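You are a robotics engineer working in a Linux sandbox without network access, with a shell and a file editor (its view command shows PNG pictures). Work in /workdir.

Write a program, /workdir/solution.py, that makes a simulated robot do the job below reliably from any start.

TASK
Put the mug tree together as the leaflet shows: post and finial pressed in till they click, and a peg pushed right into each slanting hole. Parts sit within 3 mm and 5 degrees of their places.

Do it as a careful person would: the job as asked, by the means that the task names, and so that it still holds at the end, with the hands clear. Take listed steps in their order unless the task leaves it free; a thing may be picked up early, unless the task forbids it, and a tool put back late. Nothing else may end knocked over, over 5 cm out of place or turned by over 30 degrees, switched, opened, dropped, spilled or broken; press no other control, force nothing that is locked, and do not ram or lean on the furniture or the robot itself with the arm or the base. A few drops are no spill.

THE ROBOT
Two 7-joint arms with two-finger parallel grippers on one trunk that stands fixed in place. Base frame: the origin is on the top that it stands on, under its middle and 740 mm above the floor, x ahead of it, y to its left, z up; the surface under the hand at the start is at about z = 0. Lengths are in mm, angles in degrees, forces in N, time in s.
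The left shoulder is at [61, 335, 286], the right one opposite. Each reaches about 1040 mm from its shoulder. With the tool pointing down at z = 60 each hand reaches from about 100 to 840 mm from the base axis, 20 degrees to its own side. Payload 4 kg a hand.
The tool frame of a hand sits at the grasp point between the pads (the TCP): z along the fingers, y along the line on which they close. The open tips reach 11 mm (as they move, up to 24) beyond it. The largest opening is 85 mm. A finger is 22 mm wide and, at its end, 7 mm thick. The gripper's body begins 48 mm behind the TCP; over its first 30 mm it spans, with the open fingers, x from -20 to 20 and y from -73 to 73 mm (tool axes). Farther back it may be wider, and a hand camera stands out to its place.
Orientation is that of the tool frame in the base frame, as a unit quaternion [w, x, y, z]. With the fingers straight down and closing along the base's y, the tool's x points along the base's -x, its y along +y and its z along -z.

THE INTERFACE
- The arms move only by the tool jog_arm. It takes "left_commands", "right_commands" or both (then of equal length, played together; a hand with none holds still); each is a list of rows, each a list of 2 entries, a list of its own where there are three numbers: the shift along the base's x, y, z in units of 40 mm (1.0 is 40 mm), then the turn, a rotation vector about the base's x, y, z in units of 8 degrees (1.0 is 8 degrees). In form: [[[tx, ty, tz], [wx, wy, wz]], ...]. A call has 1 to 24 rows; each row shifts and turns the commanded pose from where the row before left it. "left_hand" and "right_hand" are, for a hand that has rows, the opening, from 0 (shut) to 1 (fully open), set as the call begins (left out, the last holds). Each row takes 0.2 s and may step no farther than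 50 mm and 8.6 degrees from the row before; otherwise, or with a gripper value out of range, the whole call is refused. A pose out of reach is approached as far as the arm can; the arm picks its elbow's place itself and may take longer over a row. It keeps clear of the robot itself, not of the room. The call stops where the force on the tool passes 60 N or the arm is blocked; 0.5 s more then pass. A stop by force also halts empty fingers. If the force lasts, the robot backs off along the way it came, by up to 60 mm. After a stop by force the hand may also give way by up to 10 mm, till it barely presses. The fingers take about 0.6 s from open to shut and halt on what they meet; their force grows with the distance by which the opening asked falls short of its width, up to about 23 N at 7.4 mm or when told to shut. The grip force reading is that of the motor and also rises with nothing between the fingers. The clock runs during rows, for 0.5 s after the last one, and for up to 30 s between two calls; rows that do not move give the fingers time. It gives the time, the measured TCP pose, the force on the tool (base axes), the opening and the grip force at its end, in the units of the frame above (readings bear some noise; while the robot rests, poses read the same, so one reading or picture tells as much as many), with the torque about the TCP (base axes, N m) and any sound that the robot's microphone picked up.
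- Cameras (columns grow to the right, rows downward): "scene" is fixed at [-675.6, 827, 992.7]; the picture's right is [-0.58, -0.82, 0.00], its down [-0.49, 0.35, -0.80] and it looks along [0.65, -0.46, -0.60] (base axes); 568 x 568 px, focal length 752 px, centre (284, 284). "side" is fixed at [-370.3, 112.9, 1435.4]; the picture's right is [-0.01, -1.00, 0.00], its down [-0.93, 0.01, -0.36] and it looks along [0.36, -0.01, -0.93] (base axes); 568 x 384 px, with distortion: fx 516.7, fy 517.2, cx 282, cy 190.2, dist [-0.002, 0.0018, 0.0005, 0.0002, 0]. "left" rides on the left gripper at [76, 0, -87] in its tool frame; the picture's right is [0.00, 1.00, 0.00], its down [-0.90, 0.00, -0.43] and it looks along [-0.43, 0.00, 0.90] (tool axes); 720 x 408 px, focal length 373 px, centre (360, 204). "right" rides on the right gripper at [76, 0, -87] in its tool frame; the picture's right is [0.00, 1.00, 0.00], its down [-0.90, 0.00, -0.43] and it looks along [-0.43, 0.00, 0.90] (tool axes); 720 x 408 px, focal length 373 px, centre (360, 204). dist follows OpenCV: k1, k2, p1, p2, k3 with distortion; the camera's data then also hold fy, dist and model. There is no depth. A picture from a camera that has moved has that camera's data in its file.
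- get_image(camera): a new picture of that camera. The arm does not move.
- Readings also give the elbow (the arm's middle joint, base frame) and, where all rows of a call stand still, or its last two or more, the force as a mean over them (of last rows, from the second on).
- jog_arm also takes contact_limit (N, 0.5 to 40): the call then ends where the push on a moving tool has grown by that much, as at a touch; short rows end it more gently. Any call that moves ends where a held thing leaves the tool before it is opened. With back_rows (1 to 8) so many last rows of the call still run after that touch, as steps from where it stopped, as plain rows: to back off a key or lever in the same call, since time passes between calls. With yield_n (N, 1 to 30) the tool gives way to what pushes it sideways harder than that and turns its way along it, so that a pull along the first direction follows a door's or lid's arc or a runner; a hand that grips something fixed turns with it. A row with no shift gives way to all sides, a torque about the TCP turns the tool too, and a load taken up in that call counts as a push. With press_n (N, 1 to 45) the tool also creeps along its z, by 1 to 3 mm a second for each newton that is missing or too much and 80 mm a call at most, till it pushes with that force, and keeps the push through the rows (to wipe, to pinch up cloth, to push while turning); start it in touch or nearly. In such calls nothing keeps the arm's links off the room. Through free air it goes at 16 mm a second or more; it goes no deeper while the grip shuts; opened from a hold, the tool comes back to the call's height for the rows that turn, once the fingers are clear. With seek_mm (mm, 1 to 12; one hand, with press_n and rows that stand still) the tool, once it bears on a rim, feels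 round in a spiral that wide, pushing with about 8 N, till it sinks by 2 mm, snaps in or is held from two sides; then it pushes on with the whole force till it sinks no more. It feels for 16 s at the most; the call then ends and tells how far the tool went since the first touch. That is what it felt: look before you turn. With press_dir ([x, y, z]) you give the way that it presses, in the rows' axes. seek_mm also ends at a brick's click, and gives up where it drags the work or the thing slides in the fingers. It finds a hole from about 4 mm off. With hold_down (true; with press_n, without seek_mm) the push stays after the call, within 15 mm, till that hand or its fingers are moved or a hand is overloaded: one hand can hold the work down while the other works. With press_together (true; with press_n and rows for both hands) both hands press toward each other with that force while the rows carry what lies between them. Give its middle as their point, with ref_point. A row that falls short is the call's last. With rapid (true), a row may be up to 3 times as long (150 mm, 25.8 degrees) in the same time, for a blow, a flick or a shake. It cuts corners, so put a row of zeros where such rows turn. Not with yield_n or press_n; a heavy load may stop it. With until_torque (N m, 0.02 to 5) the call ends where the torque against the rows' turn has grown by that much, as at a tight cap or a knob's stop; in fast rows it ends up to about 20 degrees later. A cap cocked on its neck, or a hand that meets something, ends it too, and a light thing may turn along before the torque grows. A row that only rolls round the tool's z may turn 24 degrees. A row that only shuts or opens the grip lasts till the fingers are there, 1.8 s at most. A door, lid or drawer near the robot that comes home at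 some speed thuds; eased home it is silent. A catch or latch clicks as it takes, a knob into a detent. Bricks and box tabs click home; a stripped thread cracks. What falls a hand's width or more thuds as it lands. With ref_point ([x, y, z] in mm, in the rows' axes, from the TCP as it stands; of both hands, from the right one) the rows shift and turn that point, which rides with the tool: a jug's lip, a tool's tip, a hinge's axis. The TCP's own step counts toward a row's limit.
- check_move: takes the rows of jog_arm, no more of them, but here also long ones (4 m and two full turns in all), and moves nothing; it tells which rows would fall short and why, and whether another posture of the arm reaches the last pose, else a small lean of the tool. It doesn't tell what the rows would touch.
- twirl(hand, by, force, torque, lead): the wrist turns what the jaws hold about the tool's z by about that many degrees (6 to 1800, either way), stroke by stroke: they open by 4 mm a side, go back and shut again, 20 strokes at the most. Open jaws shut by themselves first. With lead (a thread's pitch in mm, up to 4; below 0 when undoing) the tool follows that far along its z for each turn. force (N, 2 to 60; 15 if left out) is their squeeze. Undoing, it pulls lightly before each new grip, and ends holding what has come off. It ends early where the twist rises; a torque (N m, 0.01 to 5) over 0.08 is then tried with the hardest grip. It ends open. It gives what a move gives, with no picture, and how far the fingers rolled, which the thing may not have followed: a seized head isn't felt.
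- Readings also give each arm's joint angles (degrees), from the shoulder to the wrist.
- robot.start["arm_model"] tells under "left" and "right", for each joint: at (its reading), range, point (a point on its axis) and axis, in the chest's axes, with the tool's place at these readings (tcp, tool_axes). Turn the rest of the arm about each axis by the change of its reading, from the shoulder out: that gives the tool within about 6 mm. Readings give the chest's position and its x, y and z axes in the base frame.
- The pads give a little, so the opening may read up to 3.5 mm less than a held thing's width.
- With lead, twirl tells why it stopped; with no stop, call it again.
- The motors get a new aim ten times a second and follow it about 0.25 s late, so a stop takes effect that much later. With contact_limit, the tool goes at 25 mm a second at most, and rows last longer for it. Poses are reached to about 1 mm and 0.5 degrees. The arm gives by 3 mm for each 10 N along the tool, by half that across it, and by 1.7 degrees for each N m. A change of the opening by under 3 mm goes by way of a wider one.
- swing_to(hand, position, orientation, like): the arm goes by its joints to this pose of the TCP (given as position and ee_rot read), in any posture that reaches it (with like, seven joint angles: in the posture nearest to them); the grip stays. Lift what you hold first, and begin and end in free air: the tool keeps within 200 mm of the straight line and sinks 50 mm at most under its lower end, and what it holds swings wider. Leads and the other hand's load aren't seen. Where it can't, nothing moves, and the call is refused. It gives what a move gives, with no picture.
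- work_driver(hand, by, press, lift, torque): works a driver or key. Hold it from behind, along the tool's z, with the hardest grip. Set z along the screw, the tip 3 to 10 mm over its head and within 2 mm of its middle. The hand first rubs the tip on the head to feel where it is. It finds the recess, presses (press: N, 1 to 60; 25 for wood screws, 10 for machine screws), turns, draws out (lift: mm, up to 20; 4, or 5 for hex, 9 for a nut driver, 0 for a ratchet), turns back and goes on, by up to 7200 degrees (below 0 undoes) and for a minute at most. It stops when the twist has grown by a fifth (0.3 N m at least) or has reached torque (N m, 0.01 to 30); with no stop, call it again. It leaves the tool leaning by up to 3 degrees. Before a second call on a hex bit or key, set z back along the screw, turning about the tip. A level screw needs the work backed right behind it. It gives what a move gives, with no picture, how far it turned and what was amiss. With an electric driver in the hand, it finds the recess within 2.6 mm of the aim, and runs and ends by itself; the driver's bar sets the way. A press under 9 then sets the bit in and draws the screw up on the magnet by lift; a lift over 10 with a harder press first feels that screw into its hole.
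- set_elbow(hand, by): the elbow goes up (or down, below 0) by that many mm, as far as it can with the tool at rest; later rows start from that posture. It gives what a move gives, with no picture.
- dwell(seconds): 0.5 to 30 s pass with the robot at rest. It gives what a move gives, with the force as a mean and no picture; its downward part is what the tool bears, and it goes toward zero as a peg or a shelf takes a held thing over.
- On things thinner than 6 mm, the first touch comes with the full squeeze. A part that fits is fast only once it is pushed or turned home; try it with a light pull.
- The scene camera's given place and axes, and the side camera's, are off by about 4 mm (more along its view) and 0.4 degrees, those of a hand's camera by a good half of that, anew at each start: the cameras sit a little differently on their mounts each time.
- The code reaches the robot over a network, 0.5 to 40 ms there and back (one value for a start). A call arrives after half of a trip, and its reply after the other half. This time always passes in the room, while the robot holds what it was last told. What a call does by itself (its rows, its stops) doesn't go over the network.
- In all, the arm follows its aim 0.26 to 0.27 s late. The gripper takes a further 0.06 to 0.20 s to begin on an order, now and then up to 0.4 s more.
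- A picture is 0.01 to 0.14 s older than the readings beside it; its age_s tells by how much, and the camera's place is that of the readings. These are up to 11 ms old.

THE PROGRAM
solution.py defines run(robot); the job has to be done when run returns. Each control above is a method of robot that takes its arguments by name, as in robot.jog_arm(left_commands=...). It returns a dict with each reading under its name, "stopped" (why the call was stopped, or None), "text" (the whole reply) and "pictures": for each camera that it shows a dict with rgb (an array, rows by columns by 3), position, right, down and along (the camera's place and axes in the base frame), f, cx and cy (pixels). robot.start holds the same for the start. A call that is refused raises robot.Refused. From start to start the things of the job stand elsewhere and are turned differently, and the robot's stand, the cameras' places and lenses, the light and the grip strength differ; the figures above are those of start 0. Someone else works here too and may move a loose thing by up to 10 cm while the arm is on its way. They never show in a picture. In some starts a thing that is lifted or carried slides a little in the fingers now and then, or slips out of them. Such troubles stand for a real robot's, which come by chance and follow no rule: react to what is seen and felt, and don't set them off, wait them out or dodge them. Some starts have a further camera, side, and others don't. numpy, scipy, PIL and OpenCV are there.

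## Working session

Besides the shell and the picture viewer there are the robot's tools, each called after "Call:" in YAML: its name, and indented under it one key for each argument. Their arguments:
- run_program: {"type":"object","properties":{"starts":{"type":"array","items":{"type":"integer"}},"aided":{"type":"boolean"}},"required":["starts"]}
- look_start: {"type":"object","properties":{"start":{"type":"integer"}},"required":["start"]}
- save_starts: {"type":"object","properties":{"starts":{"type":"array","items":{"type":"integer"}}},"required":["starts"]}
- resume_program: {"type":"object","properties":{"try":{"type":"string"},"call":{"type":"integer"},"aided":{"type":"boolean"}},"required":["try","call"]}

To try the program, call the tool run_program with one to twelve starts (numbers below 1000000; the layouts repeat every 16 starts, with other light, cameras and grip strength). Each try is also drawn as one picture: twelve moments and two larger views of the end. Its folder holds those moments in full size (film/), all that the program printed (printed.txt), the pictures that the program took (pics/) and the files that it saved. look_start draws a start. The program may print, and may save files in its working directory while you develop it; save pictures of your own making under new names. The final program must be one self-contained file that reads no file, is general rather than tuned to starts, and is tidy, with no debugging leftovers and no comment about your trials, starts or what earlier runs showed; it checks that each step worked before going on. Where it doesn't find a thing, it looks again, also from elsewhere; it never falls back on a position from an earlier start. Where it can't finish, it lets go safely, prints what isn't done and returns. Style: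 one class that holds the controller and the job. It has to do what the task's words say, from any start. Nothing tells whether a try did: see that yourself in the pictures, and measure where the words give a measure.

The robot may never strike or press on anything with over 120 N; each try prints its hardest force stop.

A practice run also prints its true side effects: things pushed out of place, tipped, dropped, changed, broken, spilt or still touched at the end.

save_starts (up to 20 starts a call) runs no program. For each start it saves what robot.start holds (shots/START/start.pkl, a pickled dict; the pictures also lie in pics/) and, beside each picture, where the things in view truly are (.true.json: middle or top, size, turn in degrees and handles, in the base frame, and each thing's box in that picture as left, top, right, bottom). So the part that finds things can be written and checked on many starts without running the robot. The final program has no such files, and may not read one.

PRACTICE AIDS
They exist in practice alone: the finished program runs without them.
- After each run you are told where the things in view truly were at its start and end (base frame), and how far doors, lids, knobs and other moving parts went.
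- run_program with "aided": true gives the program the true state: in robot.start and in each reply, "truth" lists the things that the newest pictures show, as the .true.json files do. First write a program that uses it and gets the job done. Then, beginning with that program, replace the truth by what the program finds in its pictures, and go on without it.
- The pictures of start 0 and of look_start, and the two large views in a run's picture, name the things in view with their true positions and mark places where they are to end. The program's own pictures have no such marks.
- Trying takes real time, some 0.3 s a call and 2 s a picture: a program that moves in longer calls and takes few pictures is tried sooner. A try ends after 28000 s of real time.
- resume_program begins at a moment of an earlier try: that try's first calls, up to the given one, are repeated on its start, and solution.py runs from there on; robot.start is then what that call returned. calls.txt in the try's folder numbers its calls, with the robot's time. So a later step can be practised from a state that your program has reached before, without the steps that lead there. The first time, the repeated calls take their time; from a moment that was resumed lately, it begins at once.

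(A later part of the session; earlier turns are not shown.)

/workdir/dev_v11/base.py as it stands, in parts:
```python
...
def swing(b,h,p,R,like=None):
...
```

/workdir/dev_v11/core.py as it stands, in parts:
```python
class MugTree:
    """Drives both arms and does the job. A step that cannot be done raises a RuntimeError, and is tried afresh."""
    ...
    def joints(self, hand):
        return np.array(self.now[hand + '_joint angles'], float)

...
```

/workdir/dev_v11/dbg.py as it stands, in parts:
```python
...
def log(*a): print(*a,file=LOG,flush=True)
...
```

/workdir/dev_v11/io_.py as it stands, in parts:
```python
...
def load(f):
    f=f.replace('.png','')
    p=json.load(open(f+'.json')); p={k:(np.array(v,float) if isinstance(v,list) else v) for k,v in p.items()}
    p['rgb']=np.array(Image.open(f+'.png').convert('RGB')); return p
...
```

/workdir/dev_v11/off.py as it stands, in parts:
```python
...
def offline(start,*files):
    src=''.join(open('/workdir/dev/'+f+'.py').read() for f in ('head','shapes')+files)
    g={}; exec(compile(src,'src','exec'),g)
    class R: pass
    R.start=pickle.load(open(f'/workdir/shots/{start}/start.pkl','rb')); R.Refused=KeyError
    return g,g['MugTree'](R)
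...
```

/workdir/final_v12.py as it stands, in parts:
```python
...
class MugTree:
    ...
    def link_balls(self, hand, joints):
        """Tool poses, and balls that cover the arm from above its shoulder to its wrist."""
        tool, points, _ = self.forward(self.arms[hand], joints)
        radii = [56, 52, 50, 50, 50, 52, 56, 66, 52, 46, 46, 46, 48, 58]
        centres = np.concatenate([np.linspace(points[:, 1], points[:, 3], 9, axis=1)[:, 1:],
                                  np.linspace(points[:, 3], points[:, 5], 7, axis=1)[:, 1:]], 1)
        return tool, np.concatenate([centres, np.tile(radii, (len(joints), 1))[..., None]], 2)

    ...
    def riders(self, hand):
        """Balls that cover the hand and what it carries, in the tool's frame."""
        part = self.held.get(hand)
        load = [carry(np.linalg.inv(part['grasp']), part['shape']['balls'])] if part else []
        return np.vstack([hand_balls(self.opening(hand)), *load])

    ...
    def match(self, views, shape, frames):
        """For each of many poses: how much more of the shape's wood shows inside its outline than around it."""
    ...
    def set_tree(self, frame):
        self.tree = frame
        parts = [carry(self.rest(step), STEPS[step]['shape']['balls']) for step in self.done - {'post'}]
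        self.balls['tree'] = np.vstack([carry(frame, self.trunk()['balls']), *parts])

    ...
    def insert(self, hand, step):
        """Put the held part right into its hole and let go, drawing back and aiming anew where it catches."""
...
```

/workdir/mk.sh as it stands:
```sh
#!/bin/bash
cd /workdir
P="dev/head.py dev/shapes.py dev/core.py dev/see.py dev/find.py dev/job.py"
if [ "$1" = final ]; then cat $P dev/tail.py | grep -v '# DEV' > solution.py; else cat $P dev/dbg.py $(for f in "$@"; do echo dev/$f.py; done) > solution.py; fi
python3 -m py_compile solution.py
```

Call:
run_program:
  starts: [30000,30008,30002,30003]
  aided: true

```text
start 30000: the program ran to its end; ended at 625 s after 383 calls; force stops 0; side effects: none; picture: runs/049_start30000/film.png
truly, at the start (base frame, mm): mug tree foot middle [175.0, 17.0, 11.0], turned 95.0 degrees; maple peg middle [3.0, 221.0, 45.0], turned -81.0 degrees; maple peg middle [11.0, 167.0, 45.0], turned -81.0 degrees; maple peg middle [57.0, 229.0, 45.0], turned -81.0 degrees; maple peg middle [65.0, 176.0, 45.0], turned -81.0 degrees; maple peg middle [111.0, 238.0, 45.0], turned -81.0 degrees; maple peg middle [120.0, 184.0, 45.0], turned -81.0 degrees; mug tree post middle [232.0, -262.0, 120.0], turned 161.0 degrees; maple finial middle [0.0, -144.0, 24.0], turned -46.0 degrees; leaflet middle [447.0, 570.0, 133.0], turned -90.0 degrees; leaflet middle [427.0, -17.0, 133.0], turned -83.0 degrees; purple pen blank middle [255.0, 720.0, 44.0], turned -90.0 degrees; right peg board middle [183.0, 420.0, 20.0], turned -90.0 degrees; post board middle [128.0, -130.0, 9.0], turned -90.0 degrees; left peg board middle [183.0, 720.0, 20.0], turned -90.0 degrees; nylon washer middle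 [111.0, 420.0, 29.0], turned -90.0 degrees
truly, at the end (base frame, mm): mug tree foot middle [176.0, 16.0, 11.0], turned 95.0 degrees; maple peg middle [211.0, -8.0, 219.0], turned 71.0 degrees; maple peg middle [173.0, -26.0, 165.0], turned -21.0 degrees; maple peg middle [141.0, 41.0, 219.0], turned -84.0 degrees; maple peg middle [179.0, 59.0, 165.0], turned -168.0 degrees; maple peg middle [137.0, -2.0, 111.0], turned -48.0 degrees; maple peg middle [215.0, 34.0, 111.0], turned -156.0 degrees; mug tree post middle [176.0, 16.0, 126.0], turned -155.0 degrees; maple finial middle [176.0, 16.0, 260.0], turned -6.0 degrees; leaflet middle [447.0, 570.0, 133.0], turned -90.0 degrees; right peg board middle [183.0, 420.0, 20.0], turned -90.0 degrees
The mug tree is put together.

start 30008: the program ran to its end; ended at 631 s after 401 calls; force stops 0; side effects: none; picture: runs/049_start30008/film.png
truly, at the start (base frame, mm): mug tree foot middle [161.0, 31.0, 11.0], turned 0.0 degrees; maple peg middle [86.0, 206.0, 45.0], turned -79.0 degrees; maple peg middle [96.0, 153.0, 45.0], turned -79.0 degrees; maple peg middle [140.0, 216.0, 45.0], turned -79.0 degrees; maple peg middle [150.0, 163.0, 45.0], turned -79.0 degrees; maple peg middle [194.0, 226.0, 45.0], turned -79.0 degrees; maple peg middle [204.0, 173.0, 45.0], turned -79.0 degrees; mug tree post middle [151.0, -205.0, 120.0], turned -62.0 degrees; maple finial middle [82.0, -226.0, 24.0], turned -148.0 degrees; leaflet middle [438.0, 23.0, 133.0], turned -91.0 degrees; leaflet middle [447.0, 570.0, 133.0], turned -90.0 degrees; yellow pen blank middle [255.0, 420.0, 40.0], turned -90.0 degrees; end bushing middle [207.0, 420.0, 27.0], turned -90.0 degrees; post board middle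 [128.0, -130.0, 9.0], turned -90.0 degrees; knurled mandrel nut middle [198.0, 345.0, 8.0], turned -90.0 degrees; right peg board middle [183.0, 420.0, 20.0], turned -90.0 degrees
truly, at the end (base frame, mm): mug tree foot middle [165.0, 31.0, 11.0], turned 50.0 degrees; maple peg middle [129.0, 8.0, 165.0], turned -58.0 degrees; maple peg middle [203.0, 12.0, 111.0], turned 61.0 degrees; maple peg middle [167.0, -12.0, 219.0], turned 20.0 degrees; maple peg middle [162.0, 73.0, 219.0], turned -135.0 degrees; maple peg middle [201.0, 54.0, 165.0], turned 139.0 degrees; maple peg middle [126.0, 50.0, 111.0], turned 63.0 degrees; mug tree post middle [165.0, 31.0, 126.0], turned -27.0 degrees; maple finial middle [165.0, 31.0, 260.0], turned -129.0 degrees; leaflet middle [447.0, 570.0, 133.0], turned -90.0 degrees; yellow pen blank middle [255.0, 420.0, 40.0], turned -90.0 degrees; end bushing middle [207.0, 420.0, 27.0], turned -90.0 degrees; black spacer middle [159.0, 420.0, 25.0], turned -90.0 degrees
The mug tree is put together.

start 30002: the program ran to its end; ended at 1313 s after 800 calls; force stops 0; side effects: none; picture: runs/049_start30002/film.png
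truly, at the start (base frame, mm): mug tree foot middle [172.0, 40.0, 11.0], turned -71.0 degrees; maple peg middle [158.0, 284.0, 45.0], turned -98.0 degrees; maple peg middle [150.0, 230.0, 45.0], turned -98.0 degrees; maple peg middle [212.0, 276.0, 45.0], turned -98.0 degrees; maple peg middle [205.0, 223.0, 45.0], turned -98.0 degrees; maple peg middle [267.0, 268.0, 45.0], turned -98.0 degrees; maple peg middle [259.0, 215.0, 45.0], turned -98.0 degrees; mug tree post middle [269.0, -228.0, 120.0], turned -71.0 degrees; maple finial middle [33.0, -187.0, 32.0], turned -64.0 degrees; leaflet middle [447.0, 570.0, 133.0], turned -90.0 degrees; leaflet middle [491.0, 38.0, 133.0], turned -79.0 degrees; yellow pen blank middle [255.0, 420.0, 40.0], turned -90.0 degrees; end bushing middle [207.0, 420.0, 27.0], turned -90.0 degrees; left peg board middle [183.0, 720.0, 20.0], turned -90.0 degrees; dowel board middle [208.0, 249.0, 9.0], turned -98.0 degrees; right peg board middle [183.0, 420.0, 20.0], turned -90.0 degrees
truly, at the end (base frame, mm): mug tree foot middle [177.0, 37.0, 11.0], turned -33.0 degrees; maple peg middle [180.0, -6.0, 219.0], turned 6.0 degrees; maple peg middle [138.0, 54.0, 111.0], turned 27.0 degrees; maple peg middle [173.0, 79.0, 219.0], turned -132.0 degrees; maple peg middle [142.0, 12.0, 165.0], turned -38.0 degrees; maple peg middle [212.0, 61.0, 165.0], turned 165.0 degrees; maple peg middle [216.0, 20.0, 111.0], turned 66.0 degrees; mug tree post middle [177.0, 37.0, 126.0], turned 156.0 degrees; maple finial middle [177.0, 37.0, 260.0], turned -43.0 degrees; leaflet middle [447.0, 570.0, 133.0], turned -90.0 degrees; yellow pen blank middle [255.0, 420.0, 40.0], turned -90.0 degrees; end bushing middle [207.0, 420.0, 27.0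], turned -90.0 degrees; black spacer middle [159.0, 420.0, 25.0], turned -90.0 degrees
Looking again, since the post will not go in.
Looking again, since the post will not go in.
Looking again, since the left hand falls short.
Looking again, since no part for the post was within sight and reach.
Looking again, since the left arm finds no way to put in the post.
The mug tree is put together.

start 30003: the program ran to its end; ended at 860 s after 474 calls; force stops 0; side effects: none; picture: runs/049_start30003/film.png
truly, at the start (base frame, mm): mug tree foot middle [202.0, 56.0, 11.0], turned 14.0 degrees; maple peg middle [179.0, 243.0, 45.0], turned -84.0 degrees; maple peg middle [184.0, 189.0, 45.0], turned -84.0 degrees; maple peg middle [234.0, 249.0, 45.0], turned -84.0 degrees; maple peg middle [239.0, 195.0, 45.0], turned -84.0 degrees; maple peg middle [288.0, 254.0, 45.0], turned -84.0 degrees; maple peg middle [294.0, 201.0, 45.0], turned -84.0 degrees; mug tree post middle [350.0, 47.0, 20.0], turned 175.0 degrees; maple finial middle [123.0, -179.0, 32.0], turned -68.0 degrees; leaflet middle [471.0, 118.0, 133.0], turned -96.0 degrees; leaflet middle [447.0, 570.0, 133.0], turned -90.0 degrees; dowel board middle [236.0, 222.0, 9.0], turned -84.0 degrees; yellow pen blank middle [255.0, 420.0, 40.0], turned -90.0 degrees; end bushing middle [207.0, 420.0, 27.0], turned -90.0 degrees; post board middle [165.0, -163.0, 9.0], turned -68.0 degrees; right peg board middle [183.0, 420.0, 20.0], turned -90.0 degrees
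truly, at the end (base frame, mm): mug tree foot middle [203.0, 54.0, 11.0], turned 14.0 degrees; maple peg middle [160.0, 46.0, 219.0], turned -63.0 degrees; maple peg middle [174.0, 86.0, 165.0], turned 0.0 degrees; maple peg middle [231.0, 22.0, 165.0], turned 134.0 degrees; maple peg middle [245.0, 63.0, 220.0], turned 12.0 degrees; maple peg middle [190.0, 14.0, 111.0], turned 0.0 degrees; maple peg middle [216.0, 95.0, 111.0], turned -60.0 degrees; mug tree post middle [203.0, 54.0, 126.0], turned -108.0 degrees; maple finial middle [203.0, 54.0, 260.0], turned -42.0 degrees; leaflet middle [447.0, 570.0, 133.0], turned -90.0 degrees; yellow pen blank middle [255.0, 420.0, 40.0], turned -90.0 degrees; end bushing middle [207.0, 420.0, 27.0], turned -90.0 degrees
Looking again, since the peg is not where it was.
The mug tree is put together.
```

```bash
cd /workdir && cat > solution.py <<'EOF'
def run(robot):
    s=robot.start
    print(s['text'])
    print([(t['name'],t['centre'],t.get('tilt')) for t in s.get('truth',[]) if t['name'].startswith('m')])
EOF
grep -n -E "^>|FAILED|tip|jog_a|fit[0-9]+ .* post" runs/049_start30002/log.txt | awk '/offer/{p=1} p' | awk '/fit/{l=$0;next} {if(l)print l; l=""; print}' | head -75 | cut -c1-230
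```

```text
52:> offer right post call 51 t=97.0
58:  fit4 [54, 58] post [173.6  45.6  53.7] el 88.2 az -110.0 yaw -165.0 share 0.72/334 d [ 0.71 -0.95 -1.31 -1.3   0.01  0.02] err [0.3 0.1 1.6] 0 -26.0
60:  tip [ 0.88  5.16 31.84] lean [-0.65 -1.7 ] tree tilt [0.04 0.01]
61:    59 jog_a r contact_limit=6.00 t=108.5 [172.7, 42.7, 224.9] F [0.7, -0.2, -0.7] o 38.0 q [71, 17, -2, 102, 0, 63, 122]  
78:  fit13 [61, 62] post [170.4  36.7   3.2] el 88.3 az 59.1 yaw -166.1 share 0.23/405 d [ 1.76 -0.86 -3.31 -3.53 -4.2   0.07] err [  0.2  -1.3 -22.8] 2 -26.0
80:  tip [0.63 1.4  6.5 ] lean [-0.19 -0.3 ] tree tilt [0.03 0.01]
81:    63 jog_a r t=111.0 [172.7, 42.7, 224.6] F [0.5, 0.3, 0.0] o 38.0 q [71, 17, -2, 102, 0, 63, 122]  
82:> press right post call 63 t=111.0
83:    64 jog_a r contact_limit=12.00 t=112.5 [172.3, 43.3, 220.8] F [1.2, -1.0, 1.0] o 38.0 q [71, 18, -2, 102, 0, 62, 122]  ["stopped in row 5 (right hand): the force on the tool changed by as much as was asked; the commanded po
84:    65 jog_a r t=113.2 [172.2, 43.1, 220.8] F [0.1, 0.2, 0.2] o 38.0 q [71, 18, -2, 102, 0, 62, 122]  
85:> draw_out right post call 65 t=113.2
86:    66 jog_a r t=115.8 [172.5, 42.0, 249.3] F [-0.4, 0.0, -1.1] o 38.0 q [71, 16, -2, 99, 0, 67, 122]  
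88:> offer right post call 69 t=116.8
93:  fit15 [72, 75] post [172.1  39.8  51.8] el 89.7 az -3.7 yaw -164.7 share 0.70/335 d [ 0.82 -0.25  0.32 -0.28  0.82 -0.01] err [ 0.7 -0.2  1.8] 2 -26.0
95:  tip [-0.73 -0.58 30.01] lean [ 0.22 -0.04] tree tilt [0.04 0.02]
96:    76 jog_a r contact_limit=6.00 t=122.7 [172.8, 42.5, 223.5] F [-0.5, 0.5, -1.7] o 38.0 q [70, 18, -3, 102, 0, 63, 122]  
113:  fit24 [78, 79] post [169.2  36.4   9.4] el 88.1 az 49.1 yaw -162.1 share 0.25/370 d [-1.86 -0.82 -2.68 -1.5  -0.39  0.08] err [ -0.2  -0.6 -15.7] 2 -26.0
115:  tip [-0.39  0.77  5.71] lean [ 0.05 -0.28] tree tilt [0.03 0.02]
116:    80 jog_a r t=125.3 [172.6, 42.6, 222.2] F [0.3, 0.8, -1.3] o 38.0 q [70, 18, -3, 102, 0, 62, 122]  
117:> press right post call 80 t=125.3
118:    81 jog_a r contact_limit=12.00 t=126.8 [172.5, 42.9, 220.8] F [1.4, 1.1, 0.6] o 38.0 q [70, 18, -3, 102, 0, 62, 122]  ["stopped in row 5 (right hand): the force on the tool changed by as much as was asked; the commanded po
119:    82 jog_a r t=127.5 [172.7, 42.5, 220.8] F [0.6, 0.1, 0.5] o 38.0 q [70, 18, -3, 102, 0, 62, 122]  
120:> draw_out right post call 82 t=127.5
121:    83 jog_a r t=130.1 [171.9, 42.5, 247.7] F [0.4, 0.7, -1.1] o 38.0 q [70, 16, -4, 99, 1, 67, 121]  
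123:> offer right post call 86 t=131.1
128:  fit26 [89, 92] post [171.7  38.7  51. ] el 89.3 az 38.0 yaw -164.8 share 0.70/333 d [-0.37 -0.38  0.78  0.18  1.59 -0.03] err [ 0.9 -0.4  2. ] 3 -26.0
130:  tip [-1.24 -1.62 29.13] lean [0.53 0.42] tree tilt [0.03 0.02]
131:    93 jog_a r contact_limit=6.00 t=137.1 [171.8, 42.7, 223.5] F [-0.7, -0.2, -0.4] o 38.0 q [72, 17, -2, 102, 0, 62, 121]  
148:  fit35 [95, 96] post [169.2  36.6   6.1] el 88.1 az 51.2 yaw -162.4 share 0.23/393 d [ 3.06 -0.39 -5.08 -2.7  -3.5   0.02] err [ -0.3  -1.3 -19. ] 2 -26.0
150:  tip [-0.08  1.3   5.96] lean [-0.23 -0.36] tree tilt [0.02 0.02]
151:    97 jog_a r t=139.6 [171.9, 42.8, 222.4] F [-0.1, 0.4, -0.9] o 38.0 q [72, 18, -2, 102, 0, 62, 121]  
152:> press right post call 97 t=139.6
153:    98 jog_a r contact_limit=12.00 t=141.0 [172.5, 43.7, 220.8] F [-0.9, 0.2, 1.1] o 38.0 q [71, 18, -2, 102, 0, 62, 122]  ["stopped in row 4 (right hand): the force on the tool changed by as much as was asked; the commanded p
154:    99 jog_a r t=141.8 [171.8, 42.9, 220.6] F [-0.3, -0.2, 0.3] o 38.0 q [71, 18, -2, 102, 1, 62, 121]  
155:> draw_out right post call 99 t=141.8
156:    100 jog_a r t=144.3 [173.4, 42.7, 248.6] F [0.2, -0.6, -1.2] o 38.0 q [71, 16, -2, 99, 0, 67, 122]  
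158:> offer right post call 103 t=145.3
163:  fit37 [106, 109] post [172.1  40.1  50.9] el 89.8 az 7.0 yaw -164.9 share 0.73/328 d [-0.06 -0.01  0.81  0.21  1.5  -0.  ] err [0.4 0.1 1.9] 2 -26.0
165:  tip [-0.71 -0.01 29.03] lean [0.14 0.01] tree tilt [0.04 0.01]
166:    110 jog_a r contact_limit=6.00 t=151.3 [172.3, 43.4, 224.3] F [-0.4, 0.0, -1.7] o 38.0 q [71, 18, -3, 102, 1, 63, 121]  
183:  fit46 [112, 113] post [168.8  36.3  -2.9] el 87.9 az 53.8 yaw -165.8 share 0.22/398 d [-1.3  -1.13 -4.4  -0.68  1.26  0.09] err [ -0.7  -1.2 -27.9] 2 -26.0
185:  tip [-0.57  1.23  5.33] lean [ 0.12 -0.03] tree tilt [0.02 0.01]
186:    114 jog_a r t=153.8 [172.3, 42.3, 223.5] F [-0.3, 0.2, -1.4] o 38.0 q [71, 17, -3, 102, 1, 62, 121]  
187:> press right post call 114 t=153.8
188:    115 jog_a r contact_limit=12.00 t=155.3 [172.4, 42.3, 220.7] F [0.4, -0.8, 0.7] o 38.0 q [70, 18, -3, 102, 1, 62, 121]  ["stopped in row 5 (right hand): the force on the tool changed by as much as was asked; the commanded 
189:    116 jog_a r t=156.0 [172.3, 42.1, 220.7] F [0.9, 0.5, 0.0] o 38.0 q [70, 18, -3, 102, 1, 62, 121]  
190:> draw_out right post call 116 t=156.0
191:    117 jog_a r t=158.6 [172.5, 42.1, 247.3] F [0.2, -0.1, -0.5] o 38.0 q [70, 16, -4, 99, 1, 67, 121]  
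193:> offer right post call 120 t=159.6
198:  fit48 [123, 126] post [170.9  37.6  51.7] el 89.1 az 40.8 yaw -164.7 share 0.70/334 d [-0.17 -0.64  0.37  0.28  1.94 -0.  ] err [ 0.3 -0.3  1.7] 3 -26.0
200:  tip [-1.94 -2.65 29.87] lean [0.61 0.55] tree tilt [0.04 0.01]
201:    127 jog_a r contact_limit=6.00 t=165.5 [171.2, 42.8, 223.6] F [-0.1, 0.1, -1.4] o 38.0 q [72, 17, -2, 102, 1, 62, 121]  
218:  fit57 [129, 130] post [168.9  35.7  -0.9] el 88.1 az 60.5 yaw -166.2 share 0.22/406 d [-2.99 -0.6  -3.86  0.09  2.26  0.04] err [ -0.2  -1.8 -26. ] 2 -26.0
220:  tip [-0.71  1.32  5.54] lean [-0.11 -0.34] tree tilt [0.02 0.01]
221:    131 jog_a r t=168.0 [172.6, 43.0, 223.2] F [0.4, -0.4, -0.4] o 38.0 q [72, 18, -2, 102, 1, 63, 121]  
222:> press right post call 131 t=168.0
223:    132 jog_a r contact_limit=12.00 t=169.4 [173.0, 42.4, 220.7] F [0.1, 0.0, 0.0] o 38.0 q [72, 18, -2, 102, 1, 62, 121]  ["stopped in row 4 (right hand): the force on the tool changed by as much as was asked; the commanded p
224:    133 jog_a r t=170.2 [172.9, 42.4, 220.7] F [-0.3, 0.1, 0.1] o 38.0 q [72, 18, -2, 102, 1, 62, 121]  
225:> draw_out right post call 133 t=170.2
226:    134 jog_a r t=172.7 [172.7, 42.9, 250.3] F [0.3, 0.6, -1.2] o 38.0 q [71, 16, -2, 99, 1, 67, 121]  
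228:> draw_out right post call 137 t=173.8
229:    138 jog_a r t=174.6 [172.7, 42.9, 250.0] F [-0.3, 0.0, -1.3] o 38.0 q [71, 16, -2, 99, 1, 67, 121]  
230:FAILED carry_out the post will not go in
236:> survey call 140 t=181.8
254:> carry_out post call 156 t=215.8
255:> offer right post call 156 t=215.8
261:  fit60 [159, 163] post [170.9  39.6  51.2] el 89.4 az 62.9 yaw -165.2 share 0.71/332 d [-0.12  0.3   0.82  0.2   1.47  0.  ] err [ 0.5 -0.3  1.2] 3 -26.0
263:  tip [-1.99 -0.83 29.33] lean [0.23 0.5 ] tree tilt [0.03 0.01]
264:    164 jog_a r contact_limit=6.00 t=230.3 [172.6, 42.5, 223.8] F [-0.6, 0.3, -1.5] o 37.7 q [71, 17, -3, 102, 2, 62, 120]  
281:  fit69 [166, 167] post [172.6  40.9  -3.2] el 89.8 az -42.8 yaw -167.8 share 0.22/390 d [-1.57 -0.43 -2.39  1.95  3.17  0.03] err [  0.9   0.6 -28.2] 2 -26.0
283:  tip [-0.25  0.46  5.12] lean [ 0.02 -0.24] tree tilt [0.02 0.01]
284:    168 jog_a r t=232.8 [172.6, 42.4, 223.5] F [-0.4, 0.0, -1.3] o 37.7 q [71, 17, -3, 102, 2, 62, 120]  
285:> press right post call 168 t=232.8
286:    169 jog_a r contact_limit=12.00 t=234.3 [172.9, 42.9, 220.3] F [0.1, 0.0, 2.0] o 37.7 q [70, 18, -4, 102, 2, 62, 120]  ["stopped in row 5 (right hand): the force on the tool changed by as much as was asked; the commanded p
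287:    170 jog_a r t=235.1 [172.4, 42.7, 220.4] F [0.4, -0.4, -0.3] o 37.7 q [71, 18, -4, 102, 2, 62, 120]  
```

Call:
resume_program:
  try: "048_start30000"
  call: 389
  aided: true

```text
start 30000: the program ran to its end; ended at 648 s after 0 calls; force stops 0; side effects: none; picture: runs/050_start30000/film.png
truly, at the start (base frame, mm): mug tree foot middle [175.0, 17.0, 11.0], turned 95.0 degrees; maple peg middle [3.0, 221.0, 45.0], turned -81.0 degrees; maple peg middle [11.0, 167.0, 45.0], turned -81.0 degrees; maple peg middle [57.0, 229.0, 45.0], turned -81.0 degrees; maple peg middle [65.0, 176.0, 45.0], turned -81.0 degrees; maple peg middle [111.0, 238.0, 45.0], turned -81.0 degrees; maple peg middle [120.0, 184.0, 45.0], turned -81.0 degrees; mug tree post middle [232.0, -262.0, 120.0], turned 161.0 degrees; maple finial middle [0.0, -144.0, 24.0], turned -46.0 degrees; leaflet middle [447.0, 570.0, 133.0], turned -90.0 degrees; leaflet middle [427.0, -17.0, 133.0], turned -83.0 degrees; purple pen blank middle [255.0, 720.0, 44.0], turned -90.0 degrees; right peg board middle [183.0, 420.0, 20.0], turned -90.0 degrees; post board middle [128.0, -130.0, 9.0], turned -90.0 degrees; left peg board middle [183.0, 720.0, 20.0], turned -90.0 degrees; nylon washer middle [111.0, 420.0, 29.0], turned -90.0 degrees
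truly, at the end (base frame, mm): mug tree foot middle [178.0, 18.0, 11.0], turned 96.0 degrees; maple peg middle [213.0, -7.0, 219.0], turned 72.0 degrees; maple peg middle [175.0, -25.0, 165.0], turned 38.0 degrees; maple peg middle [143.0, 42.0, 219.0], turned -83.0 degrees; maple peg middle [182.0, 60.0, 165.0], turned -171.0 degrees; maple peg middle [140.0, -1.0, 111.0], turned -48.0 degrees; maple peg middle [217.0, 36.0, 111.0], turned -153.0 degrees; mug tree post middle [178.0, 18.0, 126.0], turned -154.0 degrees; maple finial middle [1.0, -238.0, 14.0], turned -4.0 degrees; yellow pen blank middle [255.0, 420.0, 40.0], turned -90.0 degrees; leaflet middle [447.0, 570.0, 133.0], turned -90.0 degrees; nylon washer middle [111.0, 420.0, 29.0], turned -90.0 degrees; right peg board middle [183.0, 420.0, 20.0], turned -90.0 degrees; purple pen blank middle [255.0, 720.0, 44.0], turned -90.0 degrees
time_s: 647.6
left_position: [240.1, 498.0, 430.0]
left_ee_rot: [-0.001, -0.381, 0.925, -0.001]
left_force: [-0.3, 0.1, 0.2]
left_mean force: [0.1, 0.16, -0.12]
left_wrist_torque: [0.02, -0.01, 0.01]
left_opening: 37.0
left_grasp_force: 0.0
left_joint angles: [24.9, -17.9, 46.1, 93.2, 12.8, 99.3, 157.0]
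left_elbow: [-49.0, 389.8, 688.7]
right_position: [320.1, -361.8, 429.8]
right_ee_rot: [-0.001, 0.924, -0.382, 0.0]
right_force: [-0.1, 0.3, 0.3]
right_mean force: [-0.19, -0.03, -0.16]
right_wrist_torque: [-0.02, 0.0, 0.03]
right_opening: 85.1
right_grasp_force: 0.1
right_joint angles: [-8.5, -6.9, -0.9, 90.4, -0.2, 96.5, -37.3]
right_elbow: [9.5, -327.5, 704.2]
left joints allow a turn about the tool's z of: [60.0, -350.0]
chest position: [-0.0, 0.2, 285.6]
chest axes: [[1.0, 0.0, 0.0], [0.0, 1.0, 0.0], [0.0, 0.0, 1.0]]
[('mug tree foot', [178.0, 18.0, 11.0], 0), ('maple peg', [213.0, -7.0, 219.0], 58), ('maple peg', [175.0, -25.0, 165.0], 58), ('maple peg', [143.0, 42.0, 219.0], 58), ('maple peg', [182.0, 60.0, 165.0], 59), ('maple peg', [140.0, -1.0, 111.0], 58), ('maple peg', [217.0, 36.0, 111.0], 58), ('mug tree post', [178.0, 18.0, 126.0], 0), ('maple finial', [1.0, -238.0, 14.0], 84)]
```

Call:
resume_program:
  try: "048_start30000"
  call: 390
  aided: true

```text
start 30000: the program ran to its end; ended at 653 s after 0 calls; force stops 0; side effects: none; picture: runs/051_start30000/film.png
truly, at the start (base frame, mm): mug tree foot middle [175.0, 17.0, 11.0], turned 95.0 degrees; maple peg middle [3.0, 221.0, 45.0], turned -81.0 degrees; maple peg middle [11.0, 167.0, 45.0], turned -81.0 degrees; maple peg middle [57.0, 229.0, 45.0], turned -81.0 degrees; maple peg middle [65.0, 176.0, 45.0], turned -81.0 degrees; maple peg middle [111.0, 238.0, 45.0], turned -81.0 degrees; maple peg middle [120.0, 184.0, 45.0], turned -81.0 degrees; mug tree post middle [232.0, -262.0, 120.0], turned 161.0 degrees; maple finial middle [0.0, -144.0, 24.0], turned -46.0 degrees; leaflet middle [447.0, 570.0, 133.0], turned -90.0 degrees; leaflet middle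 [427.0, -17.0, 133.0], turned -83.0 degrees; purple pen blank middle [255.0, 720.0, 44.0], turned -90.0 degrees; right peg board middle [183.0, 420.0, 20.0], turned -90.0 degrees; post board middle [128.0, -130.0, 9.0], turned -90.0 degrees; left peg board middle [183.0, 720.0, 20.0], turned -90.0 degrees; nylon washer middle [111.0, 420.0, 29.0], turned -90.0 degrees
truly, at the end (base frame, mm): mug tree foot middle [156.0, -43.0, 11.0], turned -4.0 degrees; maple peg middle [125.0, -73.0, 219.0], turned -18.0 degrees; maple peg middle [114.0, -33.0, 165.0], turned -77.0 degrees; maple peg middle [185.0, -12.0, 219.0], turned 163.0 degrees; maple peg middle [197.0, -55.0, 165.0], turned 82.0 degrees; maple peg middle [145.0, 0.0, 112.0], turned -151.0 degrees; maple peg middle [169.0, -84.0, 111.0], turned 93.0 degrees; mug tree post middle [156.0, -43.0, 126.0], turned 107.0 degrees; maple finial middle [1.0, -238.0, 14.0], turned -4.0 degrees; post board middle [124.0, -152.0, 9.0], turned -100.0 degrees; dowel board middle [60.0, 202.0, 9.0], turned -80.0 degrees
time_s: 653.1
left_position: [0.3, -185.3, 164.6]
left_ee_rot: [0.115, 0.692, 0.704, -0.113]
left_force: [-0.3, 0.1, 0.2]
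left_wrist_torque: [0.01, 0.02, -0.02]
left_opening: 37.0
left_grasp_force: 0.1
left_joint angles: [66.9, 34.4, -46.8, 103.9, 47.4, 41.3, 130.7]
left_elbow: [158.5, 119.5, 635.8]
right_position: [320.1, -361.8, 429.7]
right_ee_rot: [-0.001, 0.924, -0.382, 0.0]
right_force: [-0.1, 0.0, -0.1]
right_wrist_torque: [0.0, 0.01, 0.01]
right_opening: 85.1
right_grasp_force: 0.1
right_joint angles: [-8.5, -6.9, -0.9, 90.4, -0.2, 96.5, -37.3]
right_elbow: [8.6, -329.8, 702.3]
chest position: [-0.0, 0.2, 285.6]
chest axes: [[1.0, 0.0, 0.0], [0.0, 1.0, 0.0], [0.0, 0.0, 1.0]]
[('mug tree foot', [156.0, -43.0, 11.0], 0), ('maple peg', [125.0, -73.0, 219.0], 60), ('maple peg', [114.0, -33.0, 165.0], 60), ('maple peg', [185.0, -12.0, 219.0], 60), ('maple peg', [197.0, -55.0, 165.0], 60), ('maple peg', [145.0, 0.0, 112.0], 59), ('maple peg', [169.0, -84.0, 111.0], 59), ('mug tree post', [156.0, -43.0, 126.0], 0), ('maple finial', [1.0, -238.0, 14.0], 84)]
```

Call:
resume_program:
  try: "048_start30000"
  call: 391
  aided: true

```text
start 30000: the program ran to its end; ended at 654 s after 0 calls; force stops 0; side effects: none; picture: runs/052_start30000/film.png
truly, at the start (base frame, mm): mug tree foot middle [175.0, 17.0, 11.0], turned 95.0 degrees; maple peg middle [3.0, 221.0, 45.0], turned -81.0 degrees; maple peg middle [11.0, 167.0, 45.0], turned -81.0 degrees; maple peg middle [57.0, 229.0, 45.0], turned -81.0 degrees; maple peg middle [65.0, 176.0, 45.0], turned -81.0 degrees; maple peg middle [111.0, 238.0, 45.0], turned -81.0 degrees; maple peg middle [120.0, 184.0, 45.0], turned -81.0 degrees; mug tree post middle [232.0, -262.0, 120.0], turned 161.0 degrees; maple finial middle [0.0, -144.0, 24.0], turned -46.0 degrees; leaflet middle [447.0, 570.0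, 133.0], turned -90.0 degrees; leaflet middle [427.0, -17.0, 133.0], turned -83.0 degrees; purple pen blank middle [255.0, 720.0, 44.0], turned -90.0 degrees; right peg board middle [183.0, 420.0, 20.0], turned -90.0 degrees; post board middle [128.0, -130.0, 9.0], turned -90.0 degrees; left peg board middle [183.0, 720.0, 20.0], turned -90.0 degrees; nylon washer middle [111.0, 420.0, 29.0], turned -90.0 degrees
truly, at the end (base frame, mm): mug tree foot middle [156.0, -43.0, 11.0], turned -4.0 degrees; maple peg middle [125.0, -73.0, 219.0], turned -18.0 degrees; maple peg middle [114.0, -33.0, 165.0], turned -77.0 degrees; maple peg middle [185.0, -12.0, 219.0], turned 163.0 degrees; maple peg middle [197.0, -55.0, 165.0], turned 82.0 degrees; maple peg middle [145.0, 0.0, 112.0], turned -151.0 degrees; maple peg middle [169.0, -84.0, 111.0], turned 93.0 degrees; mug tree post middle [156.0, -43.0, 126.0], turned 107.0 degrees; maple finial middle [1.0, -238.0, 14.0], turned -4.0 degrees; post board middle [124.0, -152.0, 9.0], turned -100.0 degrees; dowel board middle [60.0, 202.0, 9.0], turned -80.0 degrees
time_s: 654.4
left_position: [0.6, -213.6, 78.1]
left_ee_rot: [0.115, 0.692, 0.704, -0.114]
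left_force: [-0.1, 0.1, 0.1]
left_wrist_torque: [0.0, 0.04, -0.03]
left_opening: 37.0
left_grasp_force: 0.1
left_joint angles: [73.9, 43.9, -36.8, 103.6, 58.6, 32.6, 121.6]
left_elbow: [146.5, 55.5, 591.8]
right_position: [320.1, -361.9, 429.7]
right_ee_rot: [-0.001, 0.924, -0.382, 0.0]
right_force: [-0.1, 0.0, -0.1]
right_wrist_torque: [0.0, 0.01, 0.01]
right_opening: 85.1
right_grasp_force: 0.1
right_joint angles: [-8.5, -6.9, -0.9, 90.4, -0.2, 96.5, -37.3]
right_elbow: [8.6, -329.8, 702.3]
chest position: [-0.0, 0.2, 285.6]
chest axes: [[1.0, 0.0, 0.0], [0.0, 1.0, 0.0], [0.0, 0.0, 1.0]]
[('mug tree foot', [156.0, -43.0, 11.0], 0), ('maple peg', [125.0, -73.0, 219.0], 60), ('maple peg', [114.0, -33.0, 165.0], 60), ('maple peg', [185.0, -12.0, 219.0], 60), ('maple peg', [197.0, -55.0, 165.0], 60), ('maple peg', [145.0, 0.0, 112.0], 59), ('maple peg', [169.0, -84.0, 111.0], 59), ('mug tree post', [156.0, -43.0, 126.0], 0), ('maple finial', [1.0, -238.0, 14.0], 84)]
```

```bash
cd /workdir && cp final_v12.py solution.py && cat > dev/t75.py <<'EOF'
import sys; sys.path.insert(0,'dev')
from off import *
g,s=offline(0,'core','see','find','job')
s.now=dict(s.now); s.now.update({'left_opening':37,'right_position':[320.1,-361.8,429.8],'right_ee_rot':[-0.001,0.924,-0.382,0],'right_joint angles':[-8.5,-6.9,-0.9,90.4,-0.2,96.5,-37.3]})
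s.done=set(g['STEPS'])-{'finial'}; s.set_tree(g['pose']((178,18,0),g['Z'],g['bearing'](26)))
a,b=np.array([24.9,-17.9,46.1,93.2,12.8,99.3,157.0]),np.array([66.9,34.4,-46.8,103.9,47.4,41.3,130.7])
Q=np.linspace(a,b,21); T,L=s.link_balls('left',Q); own=s.riders('left'); cd=g['cdist']
for q,t,l in zip(Q,T,L):
    B=np.vstack([g['carry'](t,own),l]); o=[]
    for k in('tree','mast'):
        F=s.balls[k]; D=cd(B[:,:3],F[:,:3])-B[:,3:]-F[:,3]; i,j=np.unravel_index(D.argmin(),D.shape); o+=[k,round(D.min()),B[i].round(),F[j].round()]
    p=t[:3,3]; u=g['unit'](T[-1,:3,3]-T[0,:3,3]); d=p-T[0,:3,3]
    print(p.round(),round(np.linalg.norm(d-u*(d@u))),*o)
EOF
python3 dev/t75.py
cat > dev/t76.py <<'EOF'
import re,glob,numpy as np
rows=[]
for f in glob.glob('runs/04[3-9]_*/log.txt'):
    last={}; prev=None
    for l in open(f):
        m=re.match(r'\s+(\d+) (\w+) (\w) .*?t=([\d.]+) (\[.*?\]) F .* q (\[.*?\])',l)
        if not m: 
            prev=None; continue
        n,c,h,t,p,q=int(m[1]),m[2],m[3],float(m[4]),np.array(eval(m[5])),np.array(eval(m[6]))
        if c=='swing' and prev and prev[0]==n-1 and prev[1]=='swing' and prev[2]==h:
            rows.append((t-prev[3],abs(q-prev[5]),np.linalg.norm(p-prev[4]),f,n))
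        prev=(n,c,h,t,p,q)
T=np.array([r[0] for r in rows]); D=np.array([r[1] for r in rows]); S=D.max(1); P=np.array([r[2] for r in rows])
print(len(T))
for lo in range(0,100,10):
    k=(S>=lo)&(S<lo+10); print(lo,k.sum(),np.percentile(T[k],[0,10,50,90,100]).round(1))
A=np.column_stack([S,np.ones(len(S))]); w=np.linalg.lstsq(A,T)[0]; r=T-A@w; print(w,r.std())
for i in np.argsort(-r)[:15]: print(round(T[i],1),round(r[i],1),D[i],round(P[i]),rows[i][3:])
EOF
python3 dev/t76.py
```

```text
[240. 498. 430.] 0 tree 242 [ 48. 342. 336.  56.] [116.  60. 239.   8.] mast 275 [ 48. 342. 336.  56.] [-56.   0. 301.  28.]
[272. 483. 428.] 35 tree 241 [ 51. 341. 337.  56.] [116.  60. 239.   8.] mast 275 [ 51. 341. 337.  56.] [-56.   0. 301.  28.]
[303. 463. 424.] 71 tree 240 [ 53. 340. 337.  56.] [116.  60. 239.   8.] mast 275 [ 53. 340. 337.  56.] [-56.   0. 301.  28.]
[332. 438. 420.] 107 tree 239 [ 55. 339. 338.  56.] [116.  60. 239.   8.] mast 275 [ 55. 339. 338.  56.] [-56.   0. 301.  28.]
[360. 409. 414.] 143 tree 238 [ 58. 338. 338.  56.] [116.  60. 239.   8.] mast 275 [ 58. 338. 338.  56.] [-56.   0. 301.  28.]
[385. 375. 407.] 177 tree 236 [ 60. 337. 338.  56.] [116.  60. 239.   8.] mast 274 [ 60. 337. 338.  56.] [-56.   0. 301.  28.]
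[406. 336. 397.] 210 tree 234 [ 62. 335. 338.  56.] [116.  60. 239.   8.] mast 273 [ 62. 335. 338.  56.] [-56.   0. 301.  28.]
[422. 294. 386.] 239 tree 233 [ 64. 334. 338.  56.] [116.  60. 239.   8.] mast 273 [ 64. 334. 338.  56.] [-56.   0. 301.  28.]
[432. 248. 372.] 264 tree 231 [ 66. 332. 338.  56.] [116.  60. 239.   8.] mast 272 [ 66. 332. 338.  56.] [-56.   0. 301.  28.]
[436. 200. 357.] 284 tree 229 [ 68. 330. 338.  56.] [116.  60. 239.   8.] mast 271 [ 68. 330. 338.  56.] [-56.   0. 301.  28.]
[433. 150. 340.] 298 tree 211 [388.  84. 391.  19.] [240. -24. 239.   8.] mast 269 [ 69. 328. 338.  56.] [-56.   0. 301.  28.]
[423.  99. 321.] 304 tree 169 [369.  40. 372.  19.] [240. -24. 239.   8.] mast 268 [ 71. 326. 337.  56.] [-56.   0. 301.  28.]
[404.  49. 301.] 303 tree 128 [343.  -3. 352.  19.] [240. -24. 239.   8.] mast 266 [ 72. 324. 337.  56.] [-56.   0. 301.  28.]
[377.   1. 280.] 294 tree 89 [333. -31. 306.  18.] [240. -24. 239.   8.] mast 264 [202.  66. 600.  46.] [-118.    0.  513.   28.]
[342. -44. 259.] 276 tree 60 [295. -70. 286.  18.] [240. -24. 239.   8.] mast 234 [205. -45. 537.  58.] [-99.   0. 449.  28.]
[300. -84. 239.] 249 tree 38 [220. -11. 305.  24.] [240. -24. 239.   8.] mast 200 [192. -38. 353.  27.] [-50.   0. 280.  28.]
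[ 250. -119.  219.] 214 tree 37 [183. -35. 286.  24.] [178.  18. 240.   9.] mast 164 [154. -57. 337.  27.] [-50.   0. 280.  28.]
[ 195. -148.  201.] 170 tree 51 [142. -54. 269.  24.] [178.  18. 230.  14.] mast 127 [113. -72. 322.  27.] [-50.   0. 280.  28.]
[ 133. -169.  186.] 120 tree 71 [ 97. -68. 254.  24.] [173. -56. 185.   8.] mast 91 [ 69. -81. 308.  27.] [-50.   0. 280.  28.]
[  68. -181.  173.] 62 tree 106 [ 49. -76. 241.  24.] [173. -56. 185.   8.] mast 58 [ 23. -85. 298.  27.] [-50.   0. 280.  28.]
[   1. -186.  165.] 0 tree 132 [ -1. -78. 232.  24.] [111. -15. 131.   8.] mast 32 [-23. -83. 290.  27.] [-50.   0. 280.  28.]
2355
0 15 [0.9 1.1 1.1 1.2 1.2]
10 476 [1.1 1.3 1.5 1.7 1.8]
20 102 [1.6 1.7 1.9 2.1 4. ]
30 163 [2.  2.2 2.5 2.9 4.3]
40 127 [2.5 2.7 3.  3.4 4.2]
50 546 [2.9 3.1 3.4 3.7 5.1]
60 394 [3.2 3.5 3.8 4.2 5.1]
70 277 [3.7 3.9 4.4 4.7 5.7]
80 130 [4.3 4.6 4.9 5.2 6. ]
90 116 [4.4 4.9 5.3 5.7 6.5]
[0.04860663 0.75694534] 0.22496188970720374
4.0 2.0 [26  2 21  7  2  9  7] 272 ('runs/043_start108/log.txt', 395)
4.3 1.7 [38  1 35 21 16 20  1] 318 ('runs/045_start137/log.txt', 183)
5.1 1.6 [45 17  8 20 24 18 56] 226 ('runs/044_start113/log.txt', 191)
4.0 1.5 [35  4 32  7 11  2  2] 285 ('runs/047_start20007/log.txt', 291)
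4.0 1.5 [36  3 34 14 10  9  4] 307 ('runs/047_start20018/log.txt', 258)
4.1 1.4 [41  2 40 17 26  8 16] 273 ('runs/044_start109/log.txt', 329)
3.8 1.3 [35  4 30  7  8  3  0] 289 ('runs/044_start103/log.txt', 270)
5.7 1.2 [12 40 76 11  2 35 11] 199 ('runs/044_start103/log.txt', 169)
3.9 1.2 [39  1 38 22 22 16  7] 294 ('runs/043_start108/log.txt', 261)
6.0 1.2 [82 24  6 17 24 24 83] 314 ('runs/044_start113/log.txt', 269)
5.1 1.2 [ 5 19 12 20 58 26 65] 276 ('runs/047_start20027/log.txt', 296)
3.1 1.2 [ 3  4  9  3 24 22 22] 53 ('runs/045_start137/log.txt', 203)
5.4 1.1 [20 34  1 21 50 20 72] 172 ('runs/045_start121/log.txt', 237)
3.6 1.1 [35  4 31  5  5  0  4] 313 ('runs/044_start104/log.txt', 300)
4.2 1.1 [ 8  7 16  6 44 43 48] 299 ('runs/045_start137/log.txt', 204)
```

```bash
cd /workdir && cat > dev/t77.py <<'EOF'
import sys,re; sys.path.insert(0,'dev')
from off import *
S={}; rows=[]
for f in sorted(glob.glob(sys.argv[1])):
    st=int(f.split('start')[1].split('/')[0])%16
    if st not in S: S[st]=offline(st,'core','see','find','job')
    g,s=S[st]; last={}; prev=None
    def dev(h,a,b):
        Q=np.linspace(a,b,21); T,L=s.link_balls(h,Q); P=T[:,:3,3]; u=P[-1]-P[0]; k=np.clip((P-P[0])@u/max(u@u,1e-6),0,1)
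        B=np.concatenate([g['carry'](T,g['hand_balls'](40)),L],1).reshape(-1,4); F=s.balls['mast']
        return round(np.linalg.norm(P-P[0]-k[:,None]*u,axis=1).max()),round(min(P[0,2],P[-1,2])-P[:,2].min()),round((g['cdist'](B[:,:3],F[:,:3])-B[:,3:]-F[:,3]).min()),round(abs(a-b).max())
    pend=[]
    for l in open(f):
        m=re.match(r'\s+REFUSED swing_to \[(.*?)\] \[.*?\] (.*)',l)
        if m: pend.append((np.array(m[1].split(),float),m[2])); continue
        m=re.match(r'\s+(\d+) (\w+) (\w) .*?t=([\d.]+) (\[.*?\]) F .* q (\[.*?\])',l)
        if not m: prev=None; continue
        n,c,h,t,q=int(m[1]),m[2],{'l':'left','r':'right'}[m[3]],float(m[4]),np.array(eval(m[6]),float)
        if c=='swing' and h in last:
            for pq,why in pend: rows.append(('REF',*dev(h,last[h],pq),None,f[5:-8],n,why[:110]))
            d=dev(h,last[h],q); rows.append(('ok',*d,prev and prev[0]==n-1 and round(t-prev[1]-.0486*d[3]-.757,1),f[5:-8],n))
        pend=[]; last[h]=q; prev=(n,t)
ok=[r for r in rows if r[0]=='ok']; print(len(ok),len(rows)-len(ok))
D=np.array([r[1:5] for r in ok]); print([(k,(D[:,0]>k).sum()) for k in(100,130,150,180,200,230)],[(k,(D[:,1]>k).sum()) for k in(25,35,45,50,60)])
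for r in [r for r in ok if r[1]>200 or r[2]>50][:40]: print(r)
print()
for r in [r for r in rows if r[0]=='REF'][:40]: print(r)
EOF
python3 dev/t77.py 'runs/04[3-9]_*/log.txt'
```

```text
5578 50
[(100, np.int64(334)), (130, np.int64(120)), (150, np.int64(67)), (180, np.int64(41)), (200, np.int64(26)), (230, np.int64(12))] [(25, np.int64(13)), (35, np.int64(3)), (45, np.int64(0)), (50, np.int64(0)), (60, np.int64(0))]
('ok', 277, 9, 86, 86, None, '043_start102', 345)
('ok', 228, 0, 64, 75, 0.1, '043_start102', 356)
('ok', 209, 0, 229, 87, 0.2, '043_start102', 383)
('ok', 204, 0, 31, 77, None, '043_start107', 299)
('ok', 221, 0, 254, 74, 0.0, '043_start108', 86)
('ok', 213, 0, 135, 83, None, '043_start115', 552)
('ok', 215, 0, 83, 98, 0.3, '044_start103', 230)
('ok', 218, 0, 220, 91, None, '044_start106', 346)
('ok', 229, 0, 37, 70, 0.2, '044_start112', 216)
('ok', 280, 9, 82, 88, None, '044_start114', 322)
('ok', 259, 21, 161, 87, -0.2, '045_start123', 262)
('ok', 239, 0, 131, 88, None, '045_start131', 379)
('ok', 239, 0, 138, 86, None, '045_start147', 368)
('ok', 226, 0, 22, 100, None, '047_start20009', 330)
('ok', 201, 0, 46, 87, -0.5, '047_start20016', 327)
('ok', 204, 0, 43, 90, -0.5, '047_start20016', 377)
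('ok', 282, 10, 84, 86, None, '047_start20018', 343)
('ok', 237, 0, 133, 87, None, '047_start20019', 364)
('ok', 209, 1, 32, 77, None, '047_start20027', 283)
('ok', 204, 0, 154, 96, None, '047_start20030', 351)
('ok', 204, 0, 43, 92, -0.6, '049_start30000', 374)
('ok', 231, 0, 39, 99, 0.3, '049_start30002', 300)
('ok', 302, 18, 39, 88, None, '049_start30002', 333)
('ok', 270, 20, 101, 82, -0.0, '049_start30002', 344)
('ok', 334, 6, 80, 97, 1.0, '049_start30002', 741)
('ok', 284, 8, 80, 89, None, '049_start30002', 744)

('REF', 32, 0, 199, 66, None, '043_start105', 205, 'it found no way there; nothing moved')
('REF', 88, 0, 47, 74, None, '043_start105', 207, 'it found no way there; nothing moved')
('REF', 30, 0, 167, 37, None, '043_start105', 207, 'it found no way there; nothing moved')
('REF', 21, 0, 15, 89, None, '043_start105', 286, 'it found no way there; nothing moved')
('REF', 55, 0, 83, 67, None, '043_start108', 315, 'it found no way there; nothing moved')
('REF', 35, 0, 261, 68, None, '043_start108', 317, 'it found no way there; nothing moved')
('REF', 27, 0, 95, 69, None, '043_start111', 193, 'it found no way there; nothing moved')
('REF', 10, 0, 186, 36, None, '043_start111', 194, 'it found no way there; nothing moved')
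('REF', 162, 0, 89, 99, None, '044_start103', 205, 'it found no way there; nothing moved')
('REF', 39, 0, 89, 49, None, '044_start103', 205, 'it found no way there; nothing moved')
('REF', 30, 0, 241, 50, None, '044_start103', 207, 'it found no way there; nothing moved')
('REF', 113, 0, 158, 76, None, '044_start104', 197, 'it found no way there; nothing moved')
('REF', 31, 0, 247, 38, None, '044_start104', 198, 'it found no way there; nothing moved')
('REF', 44, 0, 102, 63, None, '044_start106', 174, 'it found no way there; nothing moved')
('REF', 23, 0, 15, 69, None, '044_start112', 154, 'it found no way there; nothing moved')
('REF', 23, 0, 221, 66, None, '044_start112', 269, 'it found no way there; nothing moved')
('REF', 23, 0, 221, 32, None, '044_start112', 270, 'it found no way there; nothing moved')
('REF', 43, 0, 26, 31, None, '044_start112', 293, 'it found no way there; nothing moved')
('REF', 12, 0, 26, 16, None, '044_start112', 294, 'it found no way there; nothing moved')
('REF', 12, 0, 26, 16, None, '044_start112', 294, 'it found no way there; nothing moved')
('REF', 12, 0, 26, 16, None, '044_start112', 294, 'it found no way there; nothing moved')
('REF', 48, 21, 41, 77, None, '045_start117', 289, 'it found no way there; nothing moved')
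('REF', 57, 0, 246, 92, None, '045_start131', 56, 'it found no way there; nothing moved')
('REF', 37, 1, 230, 92, None, '045_start131', 58, 'it found no way there; nothing moved')
('REF', 11, 0, 264, 46, None, '045_start131', 58, 'it found no way there; nothing moved')
('REF', 59, 0, 52, 102, None, '045_start137', 201, 'it found no way there; nothing moved')
('REF', 54, 0, 142, 57, None, '045_start137', 201, 'it found no way there; nothing moved')
('REF', 8, 0, 188, 35, None, '045_start137', 201, 'it found no way there; nothing moved')
('REF', 55, 0, 264, 65, None, '045_start147', 57, 'it found no way there; nothing moved')
('REF', 100, 0, 18, 70, None, '045_start147', 147, 'it found no way there; nothing moved')
('REF', 23, 0, 18, 36, None, '045_start147', 148, 'it found no way there; nothing moved')
('REF', 6, 0, 18, 18, None, '045_start147', 149, 'it found no way there; nothing moved')
('REF', 38, 0, 87, 50, None, '047_start20007', 228, 'it found no way there; nothing moved')
('REF', 29, 0, 235, 49, None, '047_start20007', 230, 'it found no way there; nothing moved')
('REF', 90, 0, 36, 67, None, '047_start20009', 235, 'it found no way there; nothing moved')
('REF', 39, 0, 39, 69, None, '047_start20017', 193, 'it found no way there; nothing moved')
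('REF', 13, 0, 200, 35, None, '047_start20017', 194, 'it found no way there; nothing moved')
('REF', 91, 0, 71, 85, None, '047_start20018', 117, 'it found no way there; nothing moved')
('REF', 22, 0, 71, 41, None, '047_start20018', 118, 'it found no way there; nothing moved')
('REF', 5, 0, 71, 17, None, '047_start20018', 119, 'it found no way there; nothing moved')
```

```bash
cd /workdir && cat > dev/x1.py <<'EOF'
def run(robot):
    robot.start['arm_model']=robot.start.get('arm_model') or ARM
    s=MugTree(robot)
    a,b=s.joints('left'),np.array([66.9,34.4,-46.8,103.9,47.4,41.3,130.7])
    print(s.swing('left',np.linspace(a,b,3)),s.now['time_s'],s.joints('left'))
EOF
python3 - <<'EOF'
import pickle,json
m=pickle.load(open('/workdir/shots/0/start.pkl','rb'))['arm_model']
open('/workdir/dev/x1.py','a').write('ARM='+json.dumps(m)+'\n')
EOF
./mk.sh x1; ls runs/049_start30002/fit00[4-6].jpg
```

```text
runs/049_start30002/fit004.jpg
runs/049_start30002/fit005.jpg
runs/049_start30002/fit006.jpg
```

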